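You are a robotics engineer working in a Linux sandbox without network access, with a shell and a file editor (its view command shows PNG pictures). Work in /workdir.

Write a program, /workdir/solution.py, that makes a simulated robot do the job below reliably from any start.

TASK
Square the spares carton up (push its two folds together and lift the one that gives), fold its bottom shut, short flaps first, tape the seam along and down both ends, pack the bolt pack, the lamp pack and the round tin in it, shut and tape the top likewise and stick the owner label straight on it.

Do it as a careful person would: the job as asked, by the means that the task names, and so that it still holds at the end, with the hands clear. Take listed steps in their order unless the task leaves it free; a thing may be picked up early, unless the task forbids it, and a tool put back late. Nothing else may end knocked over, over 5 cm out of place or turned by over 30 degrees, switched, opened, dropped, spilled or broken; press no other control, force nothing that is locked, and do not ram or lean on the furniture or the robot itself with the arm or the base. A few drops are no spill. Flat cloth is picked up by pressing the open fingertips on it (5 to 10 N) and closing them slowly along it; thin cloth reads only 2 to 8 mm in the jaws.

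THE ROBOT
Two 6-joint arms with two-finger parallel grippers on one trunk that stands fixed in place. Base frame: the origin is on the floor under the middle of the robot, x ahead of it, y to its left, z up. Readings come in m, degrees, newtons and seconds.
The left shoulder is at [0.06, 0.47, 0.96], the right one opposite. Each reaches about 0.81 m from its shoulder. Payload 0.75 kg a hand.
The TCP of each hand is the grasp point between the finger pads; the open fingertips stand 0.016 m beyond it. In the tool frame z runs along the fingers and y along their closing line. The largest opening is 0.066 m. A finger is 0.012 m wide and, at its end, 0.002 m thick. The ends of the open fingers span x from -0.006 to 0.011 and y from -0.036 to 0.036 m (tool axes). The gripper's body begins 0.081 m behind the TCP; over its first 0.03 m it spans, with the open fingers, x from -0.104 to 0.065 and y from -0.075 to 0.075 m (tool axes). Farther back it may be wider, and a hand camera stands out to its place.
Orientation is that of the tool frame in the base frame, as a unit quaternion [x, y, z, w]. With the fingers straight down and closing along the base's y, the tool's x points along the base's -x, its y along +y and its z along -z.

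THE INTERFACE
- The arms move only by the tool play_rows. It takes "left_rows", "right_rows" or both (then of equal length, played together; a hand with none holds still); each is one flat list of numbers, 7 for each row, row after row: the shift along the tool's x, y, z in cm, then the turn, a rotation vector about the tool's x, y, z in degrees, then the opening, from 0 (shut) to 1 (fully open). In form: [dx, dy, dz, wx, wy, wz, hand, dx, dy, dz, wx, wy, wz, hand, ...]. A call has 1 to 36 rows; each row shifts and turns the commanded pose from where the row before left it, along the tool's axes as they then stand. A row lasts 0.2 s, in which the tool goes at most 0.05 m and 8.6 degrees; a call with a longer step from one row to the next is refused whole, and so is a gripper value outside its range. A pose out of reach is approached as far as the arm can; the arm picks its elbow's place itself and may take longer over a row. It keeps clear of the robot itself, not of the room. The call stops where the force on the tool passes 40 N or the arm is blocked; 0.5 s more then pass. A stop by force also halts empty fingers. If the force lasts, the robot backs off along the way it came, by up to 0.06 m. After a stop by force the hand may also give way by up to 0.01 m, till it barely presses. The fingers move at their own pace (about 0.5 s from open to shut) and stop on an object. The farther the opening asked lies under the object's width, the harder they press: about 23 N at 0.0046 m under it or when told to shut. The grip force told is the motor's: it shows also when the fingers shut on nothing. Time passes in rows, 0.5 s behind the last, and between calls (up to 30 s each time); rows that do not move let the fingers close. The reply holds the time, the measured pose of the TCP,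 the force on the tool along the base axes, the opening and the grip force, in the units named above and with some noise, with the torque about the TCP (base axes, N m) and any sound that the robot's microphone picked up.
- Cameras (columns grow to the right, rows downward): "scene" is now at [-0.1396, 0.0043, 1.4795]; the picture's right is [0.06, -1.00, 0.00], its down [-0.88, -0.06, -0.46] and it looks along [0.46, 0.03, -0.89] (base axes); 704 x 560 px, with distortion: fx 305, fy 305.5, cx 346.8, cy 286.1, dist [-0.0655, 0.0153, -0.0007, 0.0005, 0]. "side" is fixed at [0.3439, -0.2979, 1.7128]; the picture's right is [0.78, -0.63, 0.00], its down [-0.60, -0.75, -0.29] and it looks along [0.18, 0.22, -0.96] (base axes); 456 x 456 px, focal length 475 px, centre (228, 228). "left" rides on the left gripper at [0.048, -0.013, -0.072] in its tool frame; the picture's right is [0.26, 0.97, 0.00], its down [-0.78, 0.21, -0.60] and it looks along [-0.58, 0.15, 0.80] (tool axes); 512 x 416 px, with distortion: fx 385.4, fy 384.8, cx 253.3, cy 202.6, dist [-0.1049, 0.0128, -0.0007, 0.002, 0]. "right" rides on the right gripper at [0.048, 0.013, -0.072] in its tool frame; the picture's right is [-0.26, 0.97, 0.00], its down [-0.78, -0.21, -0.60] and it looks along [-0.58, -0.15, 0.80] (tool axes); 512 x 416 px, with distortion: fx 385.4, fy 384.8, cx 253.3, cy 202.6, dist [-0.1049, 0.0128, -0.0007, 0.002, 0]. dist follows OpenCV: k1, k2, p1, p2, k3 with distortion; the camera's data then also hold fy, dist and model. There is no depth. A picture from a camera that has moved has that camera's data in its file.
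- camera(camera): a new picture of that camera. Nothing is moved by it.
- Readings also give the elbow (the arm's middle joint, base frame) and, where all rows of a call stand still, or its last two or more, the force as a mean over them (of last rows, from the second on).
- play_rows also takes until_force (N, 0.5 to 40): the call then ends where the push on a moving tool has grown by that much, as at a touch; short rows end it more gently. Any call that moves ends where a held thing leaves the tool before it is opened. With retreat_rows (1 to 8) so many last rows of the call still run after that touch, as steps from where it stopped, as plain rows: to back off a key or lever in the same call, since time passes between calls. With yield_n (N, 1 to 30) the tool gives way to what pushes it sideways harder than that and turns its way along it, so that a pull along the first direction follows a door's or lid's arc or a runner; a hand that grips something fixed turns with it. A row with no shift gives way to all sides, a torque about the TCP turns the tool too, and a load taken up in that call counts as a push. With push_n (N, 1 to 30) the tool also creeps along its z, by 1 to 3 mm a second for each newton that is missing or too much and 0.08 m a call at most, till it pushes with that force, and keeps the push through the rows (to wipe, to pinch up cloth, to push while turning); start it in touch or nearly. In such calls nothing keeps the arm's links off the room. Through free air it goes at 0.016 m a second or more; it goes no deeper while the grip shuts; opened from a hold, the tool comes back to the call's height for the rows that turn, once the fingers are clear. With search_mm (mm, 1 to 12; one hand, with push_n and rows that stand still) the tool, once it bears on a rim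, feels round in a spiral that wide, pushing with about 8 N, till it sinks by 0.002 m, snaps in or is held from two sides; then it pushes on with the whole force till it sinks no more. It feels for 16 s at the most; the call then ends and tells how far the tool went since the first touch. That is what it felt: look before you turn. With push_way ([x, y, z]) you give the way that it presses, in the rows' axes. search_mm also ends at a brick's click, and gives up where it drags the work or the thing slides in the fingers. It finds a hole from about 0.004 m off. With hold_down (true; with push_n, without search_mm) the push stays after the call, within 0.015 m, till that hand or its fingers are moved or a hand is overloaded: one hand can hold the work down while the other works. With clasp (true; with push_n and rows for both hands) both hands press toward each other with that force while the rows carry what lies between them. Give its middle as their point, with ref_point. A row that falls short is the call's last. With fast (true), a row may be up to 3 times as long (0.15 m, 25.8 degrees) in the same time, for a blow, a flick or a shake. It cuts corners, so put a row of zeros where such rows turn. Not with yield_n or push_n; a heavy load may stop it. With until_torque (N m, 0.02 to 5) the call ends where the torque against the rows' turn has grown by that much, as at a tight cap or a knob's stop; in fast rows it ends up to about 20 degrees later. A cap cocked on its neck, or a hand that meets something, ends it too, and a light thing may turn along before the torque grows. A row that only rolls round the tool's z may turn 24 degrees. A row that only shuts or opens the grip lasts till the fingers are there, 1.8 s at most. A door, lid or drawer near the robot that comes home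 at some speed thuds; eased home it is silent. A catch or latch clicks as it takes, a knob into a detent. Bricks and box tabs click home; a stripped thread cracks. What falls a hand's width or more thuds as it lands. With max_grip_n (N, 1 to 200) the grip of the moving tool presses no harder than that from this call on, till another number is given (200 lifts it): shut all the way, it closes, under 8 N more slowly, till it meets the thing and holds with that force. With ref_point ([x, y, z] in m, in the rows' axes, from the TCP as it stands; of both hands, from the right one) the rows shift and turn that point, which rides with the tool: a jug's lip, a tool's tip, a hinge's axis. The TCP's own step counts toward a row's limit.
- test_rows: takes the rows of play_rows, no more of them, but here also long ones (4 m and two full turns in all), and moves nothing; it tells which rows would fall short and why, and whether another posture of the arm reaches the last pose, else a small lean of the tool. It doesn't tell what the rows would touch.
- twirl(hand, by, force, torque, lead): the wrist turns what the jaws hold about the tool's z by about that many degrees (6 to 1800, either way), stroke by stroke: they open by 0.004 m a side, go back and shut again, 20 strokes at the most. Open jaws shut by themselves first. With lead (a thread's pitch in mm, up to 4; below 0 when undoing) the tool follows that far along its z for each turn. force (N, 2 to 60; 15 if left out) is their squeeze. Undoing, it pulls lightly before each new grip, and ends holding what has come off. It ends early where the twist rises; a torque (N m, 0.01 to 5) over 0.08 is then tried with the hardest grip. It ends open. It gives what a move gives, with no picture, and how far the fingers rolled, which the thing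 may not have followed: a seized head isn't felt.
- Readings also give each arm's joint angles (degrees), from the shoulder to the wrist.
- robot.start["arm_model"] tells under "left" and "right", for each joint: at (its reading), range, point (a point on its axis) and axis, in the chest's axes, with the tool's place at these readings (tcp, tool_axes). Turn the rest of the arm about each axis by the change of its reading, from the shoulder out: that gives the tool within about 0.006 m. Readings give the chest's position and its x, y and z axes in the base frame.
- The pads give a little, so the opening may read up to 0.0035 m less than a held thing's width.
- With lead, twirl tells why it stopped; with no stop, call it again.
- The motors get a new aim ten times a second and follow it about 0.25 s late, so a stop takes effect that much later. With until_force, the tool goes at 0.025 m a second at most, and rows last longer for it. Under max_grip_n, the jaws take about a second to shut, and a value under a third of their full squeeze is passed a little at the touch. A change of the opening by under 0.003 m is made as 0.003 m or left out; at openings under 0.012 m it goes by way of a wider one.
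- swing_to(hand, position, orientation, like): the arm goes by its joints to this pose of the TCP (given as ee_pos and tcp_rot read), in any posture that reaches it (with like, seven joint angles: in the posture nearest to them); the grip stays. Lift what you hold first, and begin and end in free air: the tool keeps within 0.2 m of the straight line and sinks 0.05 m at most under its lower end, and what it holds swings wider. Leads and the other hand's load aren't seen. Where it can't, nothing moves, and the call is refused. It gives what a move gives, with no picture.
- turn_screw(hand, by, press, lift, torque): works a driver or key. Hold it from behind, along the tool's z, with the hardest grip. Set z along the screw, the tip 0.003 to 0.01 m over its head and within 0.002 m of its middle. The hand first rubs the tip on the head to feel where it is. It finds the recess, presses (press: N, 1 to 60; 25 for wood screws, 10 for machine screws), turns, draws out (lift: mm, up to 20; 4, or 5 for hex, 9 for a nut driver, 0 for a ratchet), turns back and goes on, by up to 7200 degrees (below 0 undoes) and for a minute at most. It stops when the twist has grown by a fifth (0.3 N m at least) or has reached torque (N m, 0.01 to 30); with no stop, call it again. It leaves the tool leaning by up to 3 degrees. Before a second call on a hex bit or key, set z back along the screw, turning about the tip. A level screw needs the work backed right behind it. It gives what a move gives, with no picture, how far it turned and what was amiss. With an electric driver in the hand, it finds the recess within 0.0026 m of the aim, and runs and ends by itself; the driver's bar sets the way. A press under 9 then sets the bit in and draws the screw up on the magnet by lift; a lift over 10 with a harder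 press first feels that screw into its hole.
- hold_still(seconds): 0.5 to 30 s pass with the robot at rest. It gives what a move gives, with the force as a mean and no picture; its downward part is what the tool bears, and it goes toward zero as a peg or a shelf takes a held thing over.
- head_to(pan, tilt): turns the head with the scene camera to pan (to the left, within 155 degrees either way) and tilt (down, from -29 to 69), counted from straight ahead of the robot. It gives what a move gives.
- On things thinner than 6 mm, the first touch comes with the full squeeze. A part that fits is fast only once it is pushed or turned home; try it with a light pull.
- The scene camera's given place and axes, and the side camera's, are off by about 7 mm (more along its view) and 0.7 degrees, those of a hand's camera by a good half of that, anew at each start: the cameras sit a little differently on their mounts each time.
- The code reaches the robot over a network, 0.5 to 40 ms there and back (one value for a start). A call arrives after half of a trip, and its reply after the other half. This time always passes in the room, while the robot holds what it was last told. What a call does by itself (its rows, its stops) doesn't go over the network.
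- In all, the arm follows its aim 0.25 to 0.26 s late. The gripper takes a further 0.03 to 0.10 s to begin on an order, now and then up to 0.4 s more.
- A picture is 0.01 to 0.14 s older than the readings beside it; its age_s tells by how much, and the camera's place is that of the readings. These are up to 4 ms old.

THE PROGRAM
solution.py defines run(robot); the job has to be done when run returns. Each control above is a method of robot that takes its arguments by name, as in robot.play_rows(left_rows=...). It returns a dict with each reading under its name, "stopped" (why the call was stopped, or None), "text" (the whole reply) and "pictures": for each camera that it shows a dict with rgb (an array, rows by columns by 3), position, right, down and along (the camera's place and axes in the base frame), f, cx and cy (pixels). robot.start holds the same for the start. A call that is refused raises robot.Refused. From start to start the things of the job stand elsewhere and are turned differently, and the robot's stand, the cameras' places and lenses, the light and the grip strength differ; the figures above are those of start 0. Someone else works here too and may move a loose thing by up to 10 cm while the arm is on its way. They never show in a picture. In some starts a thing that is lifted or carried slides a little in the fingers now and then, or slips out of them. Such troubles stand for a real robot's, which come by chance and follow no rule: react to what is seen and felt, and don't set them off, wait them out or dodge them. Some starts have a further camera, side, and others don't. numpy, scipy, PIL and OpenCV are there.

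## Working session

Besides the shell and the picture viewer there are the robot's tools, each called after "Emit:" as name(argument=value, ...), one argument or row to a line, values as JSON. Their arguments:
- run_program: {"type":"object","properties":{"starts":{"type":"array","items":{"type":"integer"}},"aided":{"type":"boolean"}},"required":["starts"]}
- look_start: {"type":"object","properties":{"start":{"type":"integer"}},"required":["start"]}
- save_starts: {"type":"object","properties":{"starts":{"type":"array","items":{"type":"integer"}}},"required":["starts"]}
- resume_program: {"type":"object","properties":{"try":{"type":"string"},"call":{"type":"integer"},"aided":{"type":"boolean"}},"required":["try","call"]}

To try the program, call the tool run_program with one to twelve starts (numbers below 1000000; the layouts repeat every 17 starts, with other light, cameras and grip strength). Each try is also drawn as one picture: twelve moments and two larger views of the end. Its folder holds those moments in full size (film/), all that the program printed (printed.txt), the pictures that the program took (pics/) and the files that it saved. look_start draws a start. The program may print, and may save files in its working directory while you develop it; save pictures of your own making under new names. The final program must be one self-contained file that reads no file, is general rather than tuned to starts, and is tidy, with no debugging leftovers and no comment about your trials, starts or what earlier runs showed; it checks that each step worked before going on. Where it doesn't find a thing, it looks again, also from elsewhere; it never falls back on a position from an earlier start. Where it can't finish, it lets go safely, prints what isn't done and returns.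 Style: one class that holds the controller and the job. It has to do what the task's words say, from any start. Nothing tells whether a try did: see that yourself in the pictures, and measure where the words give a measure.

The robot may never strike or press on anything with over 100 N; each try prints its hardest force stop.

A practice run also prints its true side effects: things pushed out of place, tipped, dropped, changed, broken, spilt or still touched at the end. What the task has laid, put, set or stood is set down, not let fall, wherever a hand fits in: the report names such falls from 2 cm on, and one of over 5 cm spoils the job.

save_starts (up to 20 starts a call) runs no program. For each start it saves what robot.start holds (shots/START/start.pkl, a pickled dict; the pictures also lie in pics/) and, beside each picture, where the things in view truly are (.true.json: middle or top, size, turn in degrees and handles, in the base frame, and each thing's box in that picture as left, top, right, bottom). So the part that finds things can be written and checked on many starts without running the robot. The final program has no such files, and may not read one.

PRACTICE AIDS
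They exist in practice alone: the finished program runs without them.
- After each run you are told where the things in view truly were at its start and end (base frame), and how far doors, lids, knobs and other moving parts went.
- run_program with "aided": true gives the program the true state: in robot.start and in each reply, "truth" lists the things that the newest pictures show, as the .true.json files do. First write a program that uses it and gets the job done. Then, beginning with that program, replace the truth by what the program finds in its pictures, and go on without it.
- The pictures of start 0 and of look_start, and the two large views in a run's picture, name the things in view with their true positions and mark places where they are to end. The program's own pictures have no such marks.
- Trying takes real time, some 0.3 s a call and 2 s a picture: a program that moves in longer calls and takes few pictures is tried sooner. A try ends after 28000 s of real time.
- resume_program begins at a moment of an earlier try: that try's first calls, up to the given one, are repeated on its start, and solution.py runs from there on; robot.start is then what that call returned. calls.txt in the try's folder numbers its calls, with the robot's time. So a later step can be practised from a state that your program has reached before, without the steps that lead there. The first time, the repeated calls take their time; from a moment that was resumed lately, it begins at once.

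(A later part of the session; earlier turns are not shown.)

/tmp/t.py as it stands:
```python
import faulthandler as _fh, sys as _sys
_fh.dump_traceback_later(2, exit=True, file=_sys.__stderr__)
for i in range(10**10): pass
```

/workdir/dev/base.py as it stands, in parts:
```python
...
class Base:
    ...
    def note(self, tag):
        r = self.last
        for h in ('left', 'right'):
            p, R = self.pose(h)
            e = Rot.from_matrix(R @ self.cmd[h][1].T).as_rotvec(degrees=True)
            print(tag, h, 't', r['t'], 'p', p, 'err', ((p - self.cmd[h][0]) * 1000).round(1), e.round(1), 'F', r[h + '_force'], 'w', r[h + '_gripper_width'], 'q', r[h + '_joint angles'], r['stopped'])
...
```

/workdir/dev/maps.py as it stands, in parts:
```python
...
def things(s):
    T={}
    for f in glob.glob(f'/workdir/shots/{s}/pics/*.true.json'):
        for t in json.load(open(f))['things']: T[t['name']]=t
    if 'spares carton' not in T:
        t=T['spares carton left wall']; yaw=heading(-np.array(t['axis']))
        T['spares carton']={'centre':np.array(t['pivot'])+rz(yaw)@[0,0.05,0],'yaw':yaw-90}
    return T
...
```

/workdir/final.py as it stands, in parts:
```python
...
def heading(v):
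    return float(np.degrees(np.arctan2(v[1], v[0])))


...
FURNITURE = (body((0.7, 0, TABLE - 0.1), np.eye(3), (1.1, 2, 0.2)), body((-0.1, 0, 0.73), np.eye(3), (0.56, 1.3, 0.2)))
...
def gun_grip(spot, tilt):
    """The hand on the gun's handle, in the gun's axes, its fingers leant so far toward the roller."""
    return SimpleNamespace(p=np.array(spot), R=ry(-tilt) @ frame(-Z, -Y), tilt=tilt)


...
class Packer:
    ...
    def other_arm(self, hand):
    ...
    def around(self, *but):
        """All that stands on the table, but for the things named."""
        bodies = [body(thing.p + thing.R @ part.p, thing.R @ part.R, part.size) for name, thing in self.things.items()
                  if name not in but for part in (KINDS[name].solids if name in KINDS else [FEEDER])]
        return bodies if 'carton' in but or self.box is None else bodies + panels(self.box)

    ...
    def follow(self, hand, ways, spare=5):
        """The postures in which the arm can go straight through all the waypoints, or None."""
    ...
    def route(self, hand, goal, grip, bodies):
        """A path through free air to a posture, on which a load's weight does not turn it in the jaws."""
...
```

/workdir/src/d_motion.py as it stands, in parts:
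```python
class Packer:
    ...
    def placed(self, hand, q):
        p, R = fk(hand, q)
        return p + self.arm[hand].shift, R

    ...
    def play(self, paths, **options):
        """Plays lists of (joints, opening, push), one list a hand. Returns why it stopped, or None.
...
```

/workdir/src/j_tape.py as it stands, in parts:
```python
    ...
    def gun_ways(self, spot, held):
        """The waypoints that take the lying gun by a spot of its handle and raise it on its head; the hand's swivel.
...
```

```bash
cd /workdir && cat src/c_world.py; cat dev/t.py | head -40; python3 dev/t.py 097_start245 -14 | cut -c1-260
```

```text
# ------------------------------------------------------ the things of the job

# The carton: inner length and width, height of the long and short walls, flap length and board thickness.
LONG, SHORT, HIGH, LOW, FLAP, BOARD = 0.24, 0.17, 0.101, 0.093, 0.086, 0.0035
# The heading of the seam, toward the robot and its left, at which both arms reach all flaps and the tape's whole run.
SEAM = 155.0


def body(p, R, size):
    return SimpleNamespace(p=np.array(p, float), R=R, size=np.array(size, float))


def carton(p, R, skew=90.0, flaps=((0, 0, 0, 0), (0, 0, 0, 0))):
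    """The carton's state: middle, axes (length, width, tube), corner angle, and its upper and lower flaps' folds."""
    return SimpleNamespace(p=np.array(p, float), R=R, skew=float(skew), flaps=np.array(flaps, float))


def lying(fold, yaw, skew):
    """The carton on its front wall, by the middle of its left fold on the table."""
    R = rz(yaw) @ np.column_stack([Y, Z, X])
    return carton(fold + R @ [-(LONG + SHORT * cos(skew)) / 2, BOARD + SHORT * sin(skew) / 2, 0], R, skew)


def wall(box, k):
    """Wall k (0 and 2 are the short ones): its middle, outward and lengthwise directions, length and height."""
    across = np.array([-cos(box.skew), sin(box.skew), 0])
    sign = 1 if k < 2 else -1
    if k % 2:
        middle, out, length, height = across * SHORT / 2, Y, LONG, HIGH
    else:
        middle, out, length, height = X * LONG / 2, np.cross(across, Z), SHORT, LOW
    middle = box.p + sign * box.R @ (middle + out * BOARD / 2)
    return SimpleNamespace(p=middle, hinge=middle + box.R[:, 2] * height / 2, out=sign * box.R @ out,
                           along=sign * box.R @ np.cross(Z, out), length=length, height=height)


def flap(box, k, fold):
    """Wall k with the directions of its upper flap at this fold: from the crease to the edge, and off its outside."""
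    w, tube = wall(box, k), box.R[:, 2]
    w.reach, w.face = tube * cos(fold) - w.out * sin(fold), w.out * cos(fold) + tube * sin(fold)
    return w


def panels(box):
    """The four walls, the four upper flaps and the four lower flaps as thin bodies."""
    walls, tube = [wall(box, k) for k in range(4)], box.R[:, 2]
    parts = [body(w.p, frame(w.out, y=tube), (w.length, w.height, BOARD)) for w in walls]
    for up, folds in zip((tube, -tube), box.flaps):
        for w, fold in zip(walls, folds):
            reach = up * cos(fold) - w.out * sin(fold)
            parts.append(body(w.p + up * w.height / 2 + reach * FLAP / 2,
                              frame(w.out * cos(fold) + up * sin(fold), y=reach), (w.length - 0.006, FLAP, BOARD)))
    return parts


def skin(corners, step=0.014):
    """Points all over a six-sided body whose corners are ordered as block() orders them."""
    c = np.reshape(corners, (2, 2, 2, 3))
    shares = [np.linspace(0, 1, 2 + int(np.linalg.norm(np.diff(c, axis=k), axis=-1).max() / step)) for k in range(3)]
    points = np.einsum('ia,jb,kc,abcd->ijkd', *(np.column_stack([1 - t, t]) for t in shares), c)
    outer = np.ones(points.shape[:3], bool)
    outer[1:-1, 1:-1, 1:-1] = False
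    return points[outer]


def corners_of(thing):
    return thing.p + block(*np.outer(thing.size, (-0.5, 0.5))) @ thing.R.T


FINGER_SKIN = np.vstack([skin(finger_points(0)[0][k:k + 8], 0.008) for k in (0, 4, 8)])
PALM_SKIN = np.vstack([skin(corners) for corners in HAND_BLOCKS])
FURNITURE = (body((0.7, 0, TABLE - 0.1), np.eye(3), (1.1, 2, 0.2)), body((-0.1, 0, 0.73), np.eye(3), (0.56, 1.3, 0.2)))


def finger_skin(opening):
    finger = FINGER_SKIN + [0, opening / 2, 0]
    return np.vstack([finger, finger * [1, -1, 1]])


def hand_skin(opening):
    return np.vstack([finger_skin(opening), PALM_SKIN])


def gap(points, bodies):
    """The least distance of the points from the bodies; below zero inside one."""
    least, middle = 0.1, points.mean(0)
    radius = np.linalg.norm(points - middle, axis=1).max()
    for thing in bodies:
        if np.linalg.norm(np.maximum(np.abs((middle - thing.p) @ thing.R) - thing.size / 2, 0)) < radius + least:
            d = np.abs((points - thing.p) @ thing.R) - thing.size / 2
            least = min(least, (np.linalg.norm(np.maximum(d, 0), axis=1) + np.minimum(d.max(1), 0)).min())
    return least



# The tape gun, in its own axes as it lies on its side: x from the handle to the roller, z up.
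GUN_GRIP, GUN_BALANCE, GUN_MASS = np.array([-0.047, -0.017, 0.001]), np.array([0.025, -0.003, 0.0]), 0.36
ROLLER, ROLLER_RADIUS, ROLL = np.array([0.142, -0.051, 0.0]), 0.012, np.array([0.038, 0.011, 0.0])
GUN_SKIN = np.vstack([skin(block((-0.153, -0.022), (-0.027, -0.007), (-0.015, 0.015))),
                      skin(block((0.09, 0.154), (-0.063, -0.02), (-0.028, 0.026))),
                      [ROLL + rz(a) @ [0.052, 0, z] for a in range(0, 360, 15) for z in (-0.028, 0, 0.028)]])


def gun_grip(spot, tilt):
    """The hand on the gun's handle, in the gun's axes, its fingers leant so far toward the roller."""
    return SimpleNamespace(p=np.array(spot), R=ry(-tilt) @ frame(-Z, -Y), tilt=tilt)


# What is packed, from the right end on: size, and where along the carton it is lowered and where it is set down.
GOODS = {'round tin': ((0.055, 0.055, 0.031), -0.075, -0.089), 'lamp pack': ((0.1, 0.046, 0.04), -0.024, -0.037),
         'bolt pack': ((0.085, 0.05, 0.035), 0.029, 0.019)}
import sys,re,glob
# t.py RUN [from-call [to-call]] : compact log; only what changed
a=sys.argv; lo=int(a[2]) if len(a)>2 else 0; hi=int(a[3]) if len(a)>3 else 9999
for d in sorted(glob.glob(f'/workdir/runs/{a[1]}*')):
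    print('==',d[14:]); last={}; fl={}; n=0; out=[]
    L=[l.rstrip() for l in open(d+'/printed.txt') if l.strip()]
    top=max([int(m[1]) for l in L if (m:=re.match(r' *#(\d+)',l))]+[0]); l0=lo if lo>=0 else top+lo
    for l in L:
        m=re.match(r' *#(\d+)',l)
        if m: n=int(m[1])
        for k,p in (('L',r' L\[.*?\]w\d+'),('R',r' R\[.*?\]w\d+'),('C',r' \| C\[.*? s\d+')):
            m=re.search(p,l)
            if m:
                v=[int(x) for x in re.findall(r'-?\d+',re.sub(r'e\[.*?\]F\[.*?\]','',m[0]))]
                if (k in last and max(abs(x-y) for x,y in zip(v,last[k]))<=2) or (k!='C' and abs(abs(v[1])-471)<12 and abs(v[2]-1056)<12): l=l.replace(m[0],'')
                else: last[k]=v
        for m in re.finditer(r' ([lrfb][tb])(-?\d+)',l):
            if abs(fl.get(m[1],0)-int(m[2]))<=3: l=l.replace(m[0],'',1)
            else: fl[m[1]]=int(m[2])
        l=re.sub(r' M \[.*','',l).replace('pitch,twist ','').replace(', ',' ').replace(' by scene:','').replace('the force on the tool passed its limit at','force')
        if l.startswith('chose'):
            if float(l.split()[3])>0.005: continue
        if l.startswith('room') or re.match(r'#\d+ \w+$',l) or l.lstrip().startswith(('~','^','File','main(b','b.steps')): continue
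        if l0<=n<=hi: out.append(' '.join(l.split()))
    print('\n'.join(out))
== 097_start245
#365 heard: rip snap rip
#365 [0.136 -0.062 49. ] R[182 73 921]e[-2 1 -1]F[-7 4 0]w24
roller [135 2 -59] grip [-59 -18 -3] [-2.5 -12.0 2] lean 49
#366 heard: snap
#366 [0.136 -0.062 42. ] R[202 64 937]e[-1 1 1]F[-6 12 -8]w24
roller [136 -2 -60] grip [-59 -18 -3] [-1.7 -12.3 2] lean 41
#367 [0.186 0.04 20. ] R[221 50 1069]e[1 4 2]F[0 2 -9]w22
roller [198 -15 39] grip [-62 -18 -3] [2.3 -5.7 3] lean 16
#369 heard: thud / stopped in row 27 (right hand): the held thing left the tool; the commanded pose is now the measured one
Traceback (most recent call last):
part()
self.put_gun_back()
self.travel(but=('gun',) right=ways[:1:-1])
if self.play(paths) if apart else any(self.traverse(hand path) for hand path in paths.items()):
if self.play(paths) if apart else any(self.traverse(hand path) for hand path in paths.items()):
stopped = stopped or self.play({hand: steps})
r = Packer.play(self paths **o)
self.check_hold(hand loose)
raise RuntimeError(f'the {hand} hand lost what it held')
RuntimeError: the right hand lost what it held
Stopped as the right hand lost what it held. Not done: taping the top labelling
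```

```bash
cd /workdir && ls runs/097_start245 runs/097_start245/film | head -40; sed -n '365,375p' runs/097_start245/calls.txt | cut -c1-250; cat runs/097_start245/report* 2>/dev/null | tail -30 | cut -c1-300
```

```text
runs/097_start245:
calls.txt
film
film.png
pics
printed.txt
solution.py
states.pkl
views.pkl

runs/097_start245/film:
00_0s.png
01_92s.png
02_188s.png
03_285s.png
04_415s.png
05_473s.png
06_515s.png
07_556s.png
08_569s.png
09_617s.png
10_658s.png
11_705s.png
365 680.5 s play_rows
366 681.8 s play_rows
367 684.8 s play_rows
368 685.9 s play_rows
369 693.1 s play_rows
370 693.8 s play_rows
371 695.3 s hold_still
372 696.0 s play_rows
373 697.1 s play_rows
374 698.2 s play_rows
375 698.9 s play_rows
```

View /workdir/runs/097_start245/film.png

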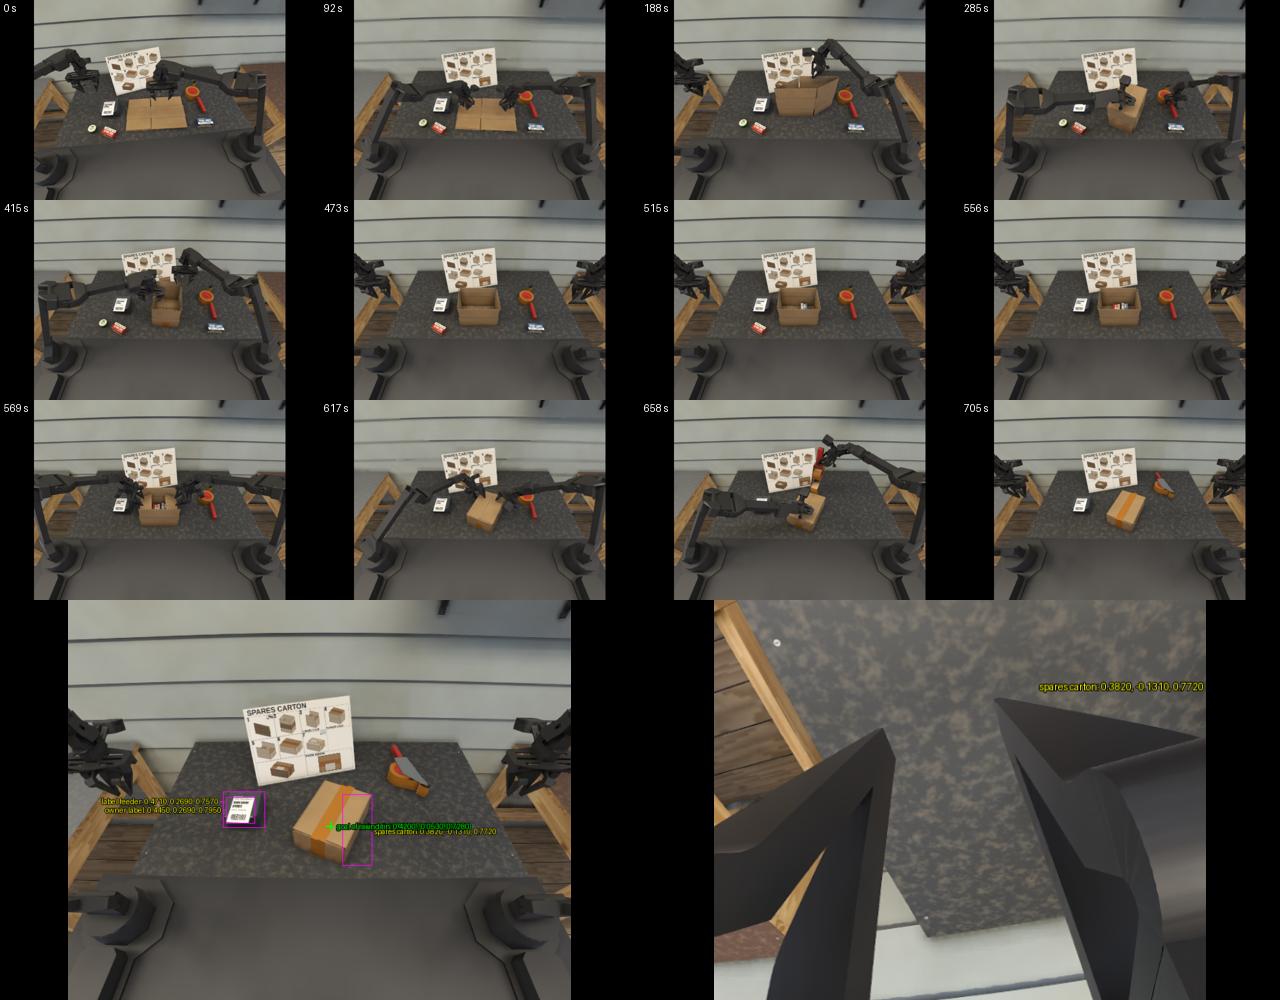

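```bash
cd /workdir && cat dev/w.py | head -60; cat dev/x.py; cat dev/r.py; cat mk; ls dev; sed -n 1,200p src/z*.py 2>/dev/null | head -150
```

```text
WATCH = ['round tin', 'lamp pack', 'bolt pack', 'owner label']
def main(b):
    b.work()
    b.see('end', ['scene'])
QUIET = True
def main(b):
    b.survey(); b.take_stock()
    p = b.things['leaflet'].p
    print('leaflet', p)
    for dy, dz in ((-0.08, 0.0), (0.05, 0.0), (-0.06, -0.04)):
        try:
            t = np.array([p[0], p[1] + dy, 0.87 + dz])
            b.inspect('right', t, [t + [-d, -0.03, 0.1] for d in (0.24, 0.28, 0.32)])
        except RuntimeError as e: print(e)
QUIET = True
RESUME=('088_start219', 97)
#!/bin/bash
cd /workdir; cat dev/dog.py src/[a-y]*.py dev/truth.py dev/dev.py "$@" > solution.py; python3 -m py_compile solution.py; grep -n "^ *while " solution.py; true
all.sh
ba.py
ba2.py
ba3.py
ba4.py
base.py
cam.py
dev.py
dog.py
e1.py
e10.py
e11.py
e12.py
e13.py
e14.py
e15.py
e16.py
e17.py
e18.py
e19.py
e2.py
e20.py
e21.py
e22.py
e23.py
e24.py
e25.py
e26.py
e27.py
e28.py
e29.py
e3.py
e30.py
e31.py
e32.py
e33.py
e34.py
e35.py
e36.py
e4.py
e5.py
e6.py
e7.py
e8.py
e9.py
ed.py
ends.py
fake.py
fg.py
fr.py
fr2.py
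g.sh
kin.py
lib.py
lib2.py
loc.py
m.py
maps.py
near.py
off.py
p.sh
pick.py
q1.py
r.py
rooms.py
sc.py
t.py
t.sh
tp.sh
truth.py
verbose.py
w.py
wf.py
wy.py
x.py
```

```bash
cd /workdir && cat dev/dev.py | head -150
```

```text
import pickle, time, traceback
np.set_printoptions(precision=4, suppress=True, linewidth=200)
DOWN = frame(-Z, Y)
class Spy:
    def __init__(self, robot, n=0):
        self.r, self.n, self.start, self.Refused = robot, n, robot.start, robot.Refused
        self.truth = robot.start.get('truth', [])
    def __getattr__(self, name):
        f = getattr(self.r, name)
        def g(**k):
            r = f(**k)
            self.n += 1
            self.truth = r.get('truth', self.truth)
            extra = [l for l in r['text'].split('\n') if l and not l.startswith(('t:', 'left_', 'right_', 'left joints', 'right joints', 'chest', 'head', 'taken', 'stops so far'))]
            if extra: print(f'   #{self.n}', ' / '.join(extra).replace(' (the readings are from after the stop); the commanded pose is now the measured one', '')[:200])
            return r
        return g

class Dev(Packer):
    def __init__(self, robot, resume=None, call=0):
        Packer.__init__(self, Spy(robot, call))
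        self.states = {}
        if resume:
            import glob
            S = pickle.load(open(glob.glob(f'/workdir/runs/{resume}*/states.pkl')[0], 'rb'))
            k = max(n for n in S if n <= call)
            self.__dict__.update(pickle.loads(S[k]))
            self.states = {n: v for n, v in S.items() if n <= k}
            for a in self.arm.values(): a.__dict__.setdefault('held', np.zeros((0, 3))); a.__dict__.setdefault('nose', np.zeros(3))
    def keep(self):
        self.states[self.robot.n] = pickle.dumps({k: v for k, v in self.__dict__.items() if k not in ('robot', 'reply', 'states') and not k.startswith('_') and not callable(v)})
    def play(self, paths, **o):
        r = Packer.play(self, paths, **o)
        self.keep()
        return r
    def move(self, speed=0.15, spin=35.0, options=None, **goals):
        try:
            return Packer.move(self, speed, spin, options, **goals)
        except RuntimeError:
            for h, g in goals.items():
                print('   from', h, self.arm[h].q.round())
                for w in (g if isinstance(g, list) else [g])[:14]:
                    q = self.solve(h, w.p, w.R); print('   ', w.p, None if q is None else q.round())
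            raise
    def look(self, camera):
        v = Packer.look(self, camera)
        v.truth, v.n = self.T(), self.robot.n
        v.tools = {h: self.pose(h) for h in HANDS}
        self._views = getattr(self, '_views', []) + [v]
        return v
    def T(self):
        return {t['name'].replace('spares carton', '').strip(): t for t in self.robot.truth}
    def see(self, tag, cams=(), hands=HANDS):
        for c in cams: self.robot.camera(camera=c) if c == 'side' else self.look(c)
        T = self.T()
        s = f"#{self.robot.n} {tag}"
        for h in hands:
            p, R = self.pose(h)
            s += f" {h[0].upper()}{(p*1000).round().astype(int)}e{((p-self.aim(h)[0])*1000).round().astype(int)}F{np.round(self.force(h)).astype(int)}w{self.width(h)*1000:.0f}"
        c = true_box(T)
        if c: s += ' | ' + show(c)
        s += ' ' + ' '.join(''.join(w[0] for w in n.split()[:2]) + f"{t['now']:.0f}" for n, t in sorted(T.items()) if 'flap' in n and abs(t['now']) > 1.5)
        for n in WATCH:
            if n in T and np.abs(np.subtract(T[n]['centre'], LAST.get(n, 0))).max() > .002:
                LAST[n] = T[n]['centre']; s += f" {n[:4]}{(np.array(T[n]['centre'])*1000).round().astype(int)}y{T[n]['yaw']:.0f}"
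        print(' '.join(s.split()).replace('[ ', '['), flush=True)
        self.keep()
        return T

def run(robot):
    b = Dev(robot, *RESUME)
    try:
        main(b)
    except Exception:
        print(''.join(traceback.format_exc().splitlines(True)[-12:]))
    pickle.dump(b.states, open('states.pkl', 'wb'))
    b.keep(); pickle.dump(b.states, open('states.pkl', 'wb'))
    pickle.dump(getattr(b, '_views', []), open('views.pkl', 'wb'))
    if QUIET: print('\n' * 3000)
RESUME = ()
WATCH = ()
LAST = {}
QUIET = False
def peek(b, hand, eye, target, tag='v'):
    best = None
    for a in range(0, 360, 20):
        w = looking(hand, np.array(eye, float), target, rz(a) @ X + 0.01 * Z)
        q = b.solve(hand, w.p, w.R)
        if margin(q) > 3:
            low = min(p[:, 2].min() for p in b.arm_parts(hand, q, JAW))
            s = min(low, 0.80) - 0.0001 * np.abs(q - b.arm[hand].q).sum()
            if low > 0.785 and (best is None or s > best[0]): best = (s, q)
    if best is None: print('no view', eye); return
    b.swing(**{hand: (best[1], None)}); b.see(tag, [hand], hands=[hand])
def _note(self, tag, cams=()): print(tag) if cams is None else self.see(tag, cams)
Dev.note = _note
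FAKE = False
def sync(b, tag='sync'):
    T = b.see(tag, ['scene', 'side'] if 'side' in b.robot.start['pictures'] or SIDECAM else ['scene'], [])
    if not FAKE and true_box(T):
        b.box = true_box(T)
        if b.box.R[2, 2] > 0.99: b.box.R = rz(heading(b.box.R[:, 0]))
SIDECAM = True
def _follow(self, hand, ways, spare=5):
    r = Packer.follow(self, hand, ways, spare)
    if r is None and VERBOSE:
        print('  no:', ' | '.join(f"{np.linalg.norm(w.p - HAND * w.R[:, 2] - SHOULDER[hand]):.3f}" + ('' if self.solve(hand, w.p, w.R) is None else str(self.solve(hand, w.p, w.R)[[1, 3, 4, 5]].round().astype(int).tolist())) for w in ways[:3] + ways[-2:]))
    return r
Dev.follow = _follow
VERBOSE = False
def true_grip(b):
    t = b.T().get('red tape gun')
    if not t: return b.gun_grip
    p, R = b.pose('right')
    c, h = (np.array(t['centre']) - p) @ R, (np.array(t['handles'][0]) - p) @ R
    x = unit((c - h) * [1, 0, 1]); G = np.column_stack([x, -Y, np.cross(x, -Y)])
    return way(-c @ G, G.T)
def gun(b, tag, cams=()):
    b.see(tag, cams)
    t = b.T().get('red tape gun')
    if not t: return
    p, R = b.pose('right'); G = R @ b.gun_grip.R.T
    c, h = np.array(t['centre']), np.array(t['handles'][0])
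    u, v = G @ unit([0.0943, 0.017, 0]), unit(c - h)
    from scipy.optimize import least_squares
    ab = least_squares(lambda a: turned(a[0] * R[:, 2]) @ turned(a[1] * R[:, 1]) @ u - v, [0, 0]).x
    G2 = turned(ab[0] * R[:, 2]) @ turned(ab[1] * R[:, 1]) @ G
    box = true_box(b.T()) or b.box
    r = (c + G2 @ ROLLER - box.p) @ box.R - (HIGH / 2 + BOARD / 2) * Z
    print('    roller', (r * 1000).round().astype(int).tolist(), 'grip', ((p - c) @ G2 * 1000).round().astype(int).tolist(), 'pitch,twist', [round(-float(ab[1]), 1), round(-float(ab[0]), 1), round(np.degrees(np.arcsin(G2[:, 2] @ b.box.R[:, 0])))],
          'lean', round(np.degrees(np.arctan2(-G2[:, 0] @ b.box.R[:, 0], -G2[2, 0]))), 'M', (np.array(b.reply['right_moment']) @ G).round(2).tolist(), 'w', b.width('right'), b.reply.get('right_grasp_force'))
def _note(self, tag, cams=()):
    if cams is None: print(tag)
    elif self.arm['right'].load[0] > .1 and self.gun_grip or tag == 'laid': gun(self, tag, cams)
    else: self.see(tag, cams)
Dev.note = _note
def _gih(self):
    gun(self, 'in hand', ['right']); self.carry_gun(true_grip(self))
if not hasattr(Packer, 'see_gun_in_hand'): Dev.see_gun_in_hand = _gih
```

```bash
cd /workdir && cat > dev/x.py <<'E'
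QUIET = False
def main(b):
    arm = b.arm['right']
    ways, _ = b.gun_ways(b.gun_grip.p, b.gun_grip.tilt)
    print('grip', b.gun_grip.p, b.gun_grip.tilt, 'home', b.things['gun'].p, heading(b.things['gun'].R[:, 0]))
    ws = ways[:1:-1]
    q = (b.follow('right', ws) or b.follow('right', ws, 0))[0]
    path = b.route('right', q, 0.0, [*FURNITURE, *b.around('gun'), *b.other_arm('right')])
    m, c = arm.load
    print(len(path))
    for k, (q, _, _) in enumerate(path):
        p, R = b.placed('right', q)
        if k % 3 == 0: print(k, q.round(), p.round(3), 'tq', np.round(9.81 * m * np.cross(c, R[2]), 2), 'g', R[2].round(2))
    for k in range(0, len(path), 6):
        b.play({'right': path[k:k + 6]})
        b.note(f'k{k}', ['scene'])
E
echo "RESUME=('097_start245', 368)" > dev/r.py; ./mk dev/x.py dev/r.py
```

```text
(no output)
```

Emit:
resume_program(
  try="097_start245",
  call=368,
  aided=true,
)

```text
start 245: the program ran to its end; ended at 696 s after 9 calls; force stops 0; side effects: none; picture: runs/098_start245/film.png
truly, at the start (base frame, m): spares carton middle [0.428, 0.036, 0.722], turned -93.0 degrees; bolt pack middle [0.289, 0.261, 0.737], turned 62.0 degrees; spares carton inside top [0.384, 0.038, 0.808], turned -93.0 degrees; lamp pack middle [0.297, -0.363, 0.74], turned -93.0 degrees; round tin middle [0.326, 0.375, 0.735], turned -103.0 degrees; owner label middle [0.445, 0.269, 0.795], turned -92.0 degrees; spares carton back bottom flap middle [0.326, -0.129, 0.732], turned to 0.0 degrees (shut 90.0, open 0.0); spares carton back wall middle [0.42, -0.134, 0.732], turned to 178.0 degrees (shut 90.0, open 0.0); spares carton front bottom flap middle [0.335, 0.04, 0.722], turned to 0.0 degrees (shut 90.0, open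 0.0); label feeder middle [0.471, 0.269, 0.757], turned -92.0 degrees; spares carton left bottom flap middle [0.34, 0.075, 0.729], turned to 0.0 degrees (shut 90.0, open 0.0); spares carton left wall middle [0.43, 0.071, 0.729], turned to 2.0 degrees (shut 90.0, open 0.0); spares carton back top flap middle [0.514, -0.138, 0.732], turned to 0.0 degrees (shut 90.0, open 0.0); spares carton front top flap middle [0.522, 0.031, 0.722], turned to 0.0 degrees (shut 90.0, open 0.0); spares carton left top flap middle [0.52, 0.067, 0.729], turned to 0.0 degrees (shut 90.0, open 0.0); red tape gun middle [0.524, -0.362, 0.749], turned 4.0 degrees
truly, at the end (base frame, m): spares carton middle [0.382, -0.131, 0.772], turned 154.0 degrees; bolt pack middle [0.415, -0.015, 0.743], turned 63.0 degrees; spares carton inside top [0.42, -0.053, 0.728], turned 154.0 degrees; lamp pack middle [0.469, -0.044, 0.747], turned -117.0 degrees; round tin middle [0.501, -0.091, 0.743], turned 170.0 degrees; owner label middle [0.445, 0.269, 0.795], turned -92.0 degrees; spares carton back top flap middle [0.433, -0.011, 0.823], turned to 90.3 degrees (shut 90.0, open 0.0); spares carton back wall middle [0.452, 0.028, 0.772], turned to 92.2 degrees (shut 90.0, open 0.0); spares carton right top flap middle [0.347, -0.016, 0.816], turned to 94.7 degrees (shut 90.0, open 0.0); spares carton front top flap middle [0.401, -0.092, 0.823], turned to 90.2 degrees (shut 90.0, open 0.0); spares carton left top flap middle [0.488, -0.087, 0.819], turned to 90.0 degrees (shut 90.0, open 0.0); spares carton right wall middle [0.307, 0.002, 0.772], turned to 87.8 degrees (shut 90.0, open 0.0); spares carton back bottom flap middle [0.433, -0.011, 0.722], turned to 90.0 degrees (shut 90.0, open 0.0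); spares carton left wall middle [0.527, -0.104, 0.772], turned to 87.8 degrees (shut 90.0, open 0.0); spares carton front bottom flap middle [0.401, -0.092, 0.722], turned to 90.0 degrees (shut 90.0, open 0.0); spares carton left bottom flap middle [0.488, -0.087, 0.725], turned to 89.7 degrees (shut 90.0, open 0.0)
truly, parts that move: spares carton back bottom flap turns from 90 (shut) to 0 (open) degrees: 0 at the start, -21.2 to 90.3 on the way, 90 at the end; spares carton back wall turns from 90 (shut) to 0 (open) degrees: 178 at the start, 85 to 178 on the way, 92.2 at the end; spares carton front bottom flap turns from 90 (shut) to 0 (open) degrees: 0 at the start, 0 to 90.4 on the way, 90 at the end; spares carton left bottom flap turns from 90 (shut) to 0 (open) degrees: 0 at the start, -0.5 to 169.3 on the way, 89.7 at the end; spares carton left wall turns from 90 (shut) to 0 (open) degrees: 2 at the start, 2 to 95 on the way, 87.8 at the end; spares carton back top flap turns from 90 (shut) to 0 (open) degrees: 0 at the start, -1.9 to 90.4 on the way, 90.3 at the end; spares carton front top flap turns from 90 (shut) to 0 (open) degrees: 0 at the start, -1.8 to 90.3 on the way, 90.2 at the end; spares carton left top flap turns from 90 (shut) to 0 (open) degrees: 0 at the start, -1.4 to 126.1 on the way, 90 at the end
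616 -0.0168 -0.0034] 41.86319161503692 home [ 0.5192 -0.3677  0.749 ] -2.508344259882336
28
0 [ 82.   5.  92. -44.  44.  29.] [0.223 0.031 1.101] tq [ 0.1  -0.   -0.13] g [-0.72 -0.39 -0.58]
3 [ 83.  -7.  94. -52.  48.  25.] [ 0.231 -0.027  1.194] tq [ 0.12 -0.05 -0.16] g [-0.74 -0.52 -0.42]
6 [ 71. -12.  93. -42.  51.   8.] [ 0.297 -0.091  1.215] tq [ 0.14 -0.02 -0.17] g [-0.67 -0.58 -0.47]
9 [ 53. -13.  90. -23.  54. -16.] [ 0.368 -0.161  1.214] tq [ 0.14  0.03 -0.16] g [-0.58 -0.57 -0.59]
12 [ 35. -14.  87.  -5.  57. -40.] [ 0.414 -0.232  1.226] tq [ 0.14  0.04 -0.16] g [-0.54 -0.56 -0.63]
15 [ 17. -15.  84.  14.  59. -64.] [ 0.443 -0.303  1.255] tq [ 0.15  0.03 -0.17] g [-0.54 -0.6  -0.59]
18 [  5. -13.  82.  27.  64. -83.] [ 0.465 -0.353  1.249] tq [ 0.15  0.04 -0.17] g [-0.5  -0.63 -0.6 ]
21 [  3.  -3.  85.  28.  71. -94.] [ 0.483 -0.36   1.149] tq [ 0.13  0.1  -0.13] g [-0.43 -0.45 -0.78]
24 [   0.    6.   87.   28.   79. -104.] [ 0.479 -0.371  1.058] tq [ 0.09  0.12 -0.07] g [-0.43 -0.22 -0.87]
27 [  -2.   16.   89.   29.   87. -114.] [ 0.457 -0.382  0.981] tq [ 0.04  0.1  -0.03] g [-0.51 -0.   -0.86]
#370 k0 L[425 52 889]e[0 2 -1]F[5 -5 -4]w0 R[269 -71 1220]e[3 -1 1]F[0 0 -9]w22 | C[417 -51 772] h154 r0 t0 s88 bb90 bt90 fb90 ft90 lt90 rt95
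    roller [45, 47, 206] grip [-64, -20, -3] pitch,twist [1.7, -6.0, 4] lean 32 M [0.04, 0.05, -0.29] w 0.0224 27.7
#372 k6 L[425 52 889]e[0 2 0]F[5 -5 -3]w0 R[403 -210 1222]e[2 -2 1]F[1 1 -9]w22 | C[417 -51 772] h154 r0 t0 s88 bb90 bt90 fb90 ft90 lt90 rt95
    roller [-131, 168, 202] grip [-65, -18, -3] pitch,twist [2.7, -4.8, 8] lean 30 M [0.1, 0.09, -0.27] w 0.0221 28.0
#374 k12 L[425 52 889]e[0 2 0]F[6 -4 -4]w0 R[454 -352 1283]e[1 0 0]F[1 2 -9]w22 | C[417 -51 772] h154 r0 t0 s88 bb90 bt90 fb90 ft90 lt90 rt95
    roller [-269, 248, 278] grip [-64, -16, -2] pitch,twist [3.7, -3.7, 0] lean 40 M [0.13, -0.05, -0.22] w 0.0221 28.4
   #375 heard: thud / stopped in row 7 (right hand): the held thing left the tool; the commanded pose is now the measured one
    ~~~~^^^
  File "solution.py", line 2334, in main
    b.play({'right': path[k:k + 6]})
    ~~~~~~^^^^^^^^^^^^^^^^^^^^^^^^^^
  File "solution.py", line 2213, in play
    r = Packer.play(self, paths, **o)
  File "solution.py", line 718, in play
    self.check_hold(hand, loose)
    ~~~~~~~~~~~~~~~^^^^^^^^^^^^^
  File "solution.py", line 730, in check_hold
    raise RuntimeError(f'the {hand} hand lost what it held')
RuntimeError: the right hand lost what it held
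```

```bash
cd /workdir && cat > dev/x.py <<'E'
QUIET = True
def main(b):
    arm = b.arm['right']
    ways, _ = b.gun_ways(b.gun_grip.p, b.gun_grip.tilt)
    ws = ways[:1:-1]
    q = (b.follow('right', ws) or b.follow('right', ws, 0))[0]
    path = b.route('right', q, 0.0, [*FURNITURE, *b.around('gun'), *b.other_arm('right')])
    b.play({'right': path[:18]})
    b.note('k18', ['scene', 'right'])
    for k in range(18, len(path)):
        b.play({'right': path[k:k + 1]})
        b.note(f'k{k}', ['scene', 'right'])
E
./mk dev/x.py dev/r.py
```

```text
(no output)
```

Emit:
resume_program(
  try="097_start245",
  call=368,
  aided=true,
)

```text
start 245: the program ran to its end; ended at 710 s after 44 calls; force stops 0; side effects: spares tape gun is still touched; picture: runs/099_start245/film.png
truly, at the start (base frame, m): spares carton middle [0.428, 0.036, 0.722], turned -93.0 degrees; bolt pack middle [0.289, 0.261, 0.737], turned 62.0 degrees; spares carton inside top [0.384, 0.038, 0.808], turned -93.0 degrees; lamp pack middle [0.297, -0.363, 0.74], turned -93.0 degrees; round tin middle [0.326, 0.375, 0.735], turned -103.0 degrees; owner label middle [0.445, 0.269, 0.795], turned -92.0 degrees; spares carton back bottom flap middle [0.326, -0.129, 0.732], turned to 0.0 degrees (shut 90.0, open 0.0); spares carton back wall middle [0.42, -0.134, 0.732], turned to 178.0 degrees (shut 90.0, open 0.0); spares carton front bottom flap middle [0.335, 0.04, 0.722], turned to 0.0 degrees (shut 90.0, open 0.0); label feeder middle [0.471, 0.269, 0.757], turned -92.0 degrees; spares carton left bottom flap middle [0.34, 0.075, 0.729], turned to 0.0 degrees (shut 90.0, open 0.0); spares carton left wall middle [0.43, 0.071, 0.729], turned to 2.0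 degrees (shut 90.0, open 0.0); spares carton back top flap middle [0.514, -0.138, 0.732], turned to 0.0 degrees (shut 90.0, open 0.0); spares carton front top flap middle [0.522, 0.031, 0.722], turned to 0.0 degrees (shut 90.0, open 0.0); spares carton left top flap middle [0.52, 0.067, 0.729], turned to 0.0 degrees (shut 90.0, open 0.0); red tape gun middle [0.524, -0.362, 0.749], turned 4.0 degrees
truly, at the end (base frame, m): spares carton middle [0.382, -0.131, 0.772], turned 154.0 degrees; owner label middle [0.445, 0.269, 0.795], turned -92.0 degrees; red tape gun middle [0.472, -0.392, 0.918], turned -86.0 degrees; spares carton back top flap middle [0.433, -0.011, 0.823], turned to 90.3 degrees (shut 90.0, open 0.0); spares carton back wall middle [0.452, 0.028, 0.772], turned to 92.2 degrees (shut 90.0, open 0.0); spares carton right top flap middle [0.347, -0.016, 0.816], turned to 94.7 degrees (shut 90.0, open 0.0); spares carton front top flap middle [0.401, -0.092, 0.823], turned to 90.2 degrees (shut 90.0, open 0.0); spares carton left top flap middle [0.488, -0.087, 0.819], turned to 90.0 degrees (shut 90.0, open 0.0); spares carton right wall middle [0.307, 0.002, 0.772], turned to 87.8 degrees (shut 90.0, open 0.0); spares carton left wall middle [0.527, -0.104, 0.772], turned to 87.8 degrees (shut 90.0, open 0.0); label feeder middle [0.471, 0.269, 0.757], turned -92.0 degrees; leaflet middle [0.77, 0.069, 0.853], turned -75.0 degrees
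truly, parts that move: spares carton back bottom flap turns from 90 (shut) to 0 (open) degrees: 0 at the start, 0 to 0 on the way, 0 at the end; spares carton back wall turns from 90 (shut) to 0 (open) degrees: 178 at the start, 92.2 to 178 on the way, 92.2 at the end; spares carton front bottom flap turns from 90 (shut) to 0 (open) degrees: 0 at the start, 0 to 90 on the way, 90 at the end; spares carton left bottom flap turns from 90 (shut) to 0 (open) degrees: 0 at the start, 0 to 0 on the way, 0 at the end; spares carton left wall turns from 90 (shut) to 0 (open) degrees: 2 at the start, 2 to 87.8 on the way, 87.8 at the end; spares carton back top flap turns from 90 (shut) to 0 (open) degrees: 0 at the start, 0 to 90.3 on the way, 90.3 at the end; spares carton front top flap turns from 90 (shut) to 0 (open) degrees: 0 at the start, 0 to 90.2 on the way, 90.2 at the end; spares carton left top flap turns from 90 (shut) to 0 (open) degrees: 0 at the start, 0 to 90 on the way, 90 at the end
```

```bash
cd /workdir && grep -v '^$' runs/099_start245/printed.txt | sed 's/ L\[[^R]*R/ R/; s/ | C.*//' | cut -c1-200 | head -50; ls runs/099_start245/pics | grep png | tail -30 | tr '\n' ' '
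```

```text
chose right room 0.0080 cost 0.0000
#372 k18 R[454 -350 1284]e[1 1 1]F[1 2 -9]w22
    roller [-266, 244, 278] grip [-64, -17, -2] pitch,twist [3.8, -4.5, 0] lean 39 M [0.13, -0.03, -0.27] w 0.0221 27.8
#376 k18 R[466 -351 1248]e[2 2 -1]F[0 2 -1]w22
    roller [-267, 251, 237] grip [-64, -17, -2] pitch,twist [3.7, -5.0, -2] lean 36 M [0.13, 0.08, -0.3] w 0.0221 27.4
#380 k19 R[474 -354 1212]e[0 1 -2]F[1 1 -1]w22
    roller [-267, 263, 198] grip [-64, -16, -2] pitch,twist [3.3, -4.3, -5] lean 33 M [0.09, 0.01, -0.25] w 0.0221 28.0
#384 k20 R[480 -355 1181]e[0 2 0]F[1 2 -2]w22
    roller [-265, 269, 163] grip [-64, -16, -2] pitch,twist [3.8, -3.9, -9] lean 31 M [0.1, -0.02, -0.22] w 0.0221 28.1
#388 k21 R[484 -358 1147]e[0 2 -2]F[-1 0 -2]w22
    roller [-254, 278, 125] grip [-64, -16, -2] pitch,twist [4.6, -5.0, -12] lean 26 M [0.07, 0.0, -0.22] w 0.0221 27.7
#392 k22 R[484 -361 1117]e[0 2 0]F[1 0 0]w22
    roller [-248, 288, 94] grip [-64, -16, -2] pitch,twist [4.4, -4.5, -16] lean 24 M [0.04, 0.0, -0.17] w 0.0221 28.0
#396 k23 R[482 -364 1087]e[0 3 0]F[1 1 0]w22
    roller [-239, 299, 63] grip [-64, -15, -2] pitch,twist [4.3, -4.2, -20] lean 21 M [0.01, 0.1, -0.11] w 0.0221 27.5
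#400 k24 R[479 -369 1056]e[-1 2 -2]F[0 1 -1]w22
    roller [-221, 309, 30] grip [-64, -16, -2] pitch,twist [5.3, -5.0, -25] lean 16 M [0.08, 0.05, -0.14] w 0.0221 27.9
#404 k25 R[473 -373 1030]e[-1 1 -1]F[0 1 -1]w22
    roller [-208, 320, 4] grip [-65, -16, -2] pitch,twist [5.0, -4.6, -30] lean 13 M [-0.0, 0.19, -0.08] w 0.0221 28.1
#408 k26 R[465 -377 1004]e[-1 2 -1]F[1 1 -1]w22
    roller [-189, 330, -22] grip [-65, -15, -2] pitch,twist [5.7, -4.6, -34] lean 9 M [0.05, 0.08, -0.08] w 0.0221 27.7
#412 k27 R[456 -381 981]e[-1 0 0]F[1 1 -1]w22
    roller [-173, 341, -44] grip [-64, -15, -1] pitch,twist [5.2, -3.7, -39] lean 6 M [0.09, -0.05, -0.08] w 0.0219 28.0
411_scene.png 413_right.png 415_scene.png 417_right.png 419_scene.png 421_right.png 423_scene.png 425_right.png 427_scene.png 429_right.png 431_scene.png 433_right.png 435_scene.png 437_right.png 439_scene.png 441_right.png 443_scene.png 445_right.png 447_scene.png 449_right.png 451_scene.png 453_right.png 
```

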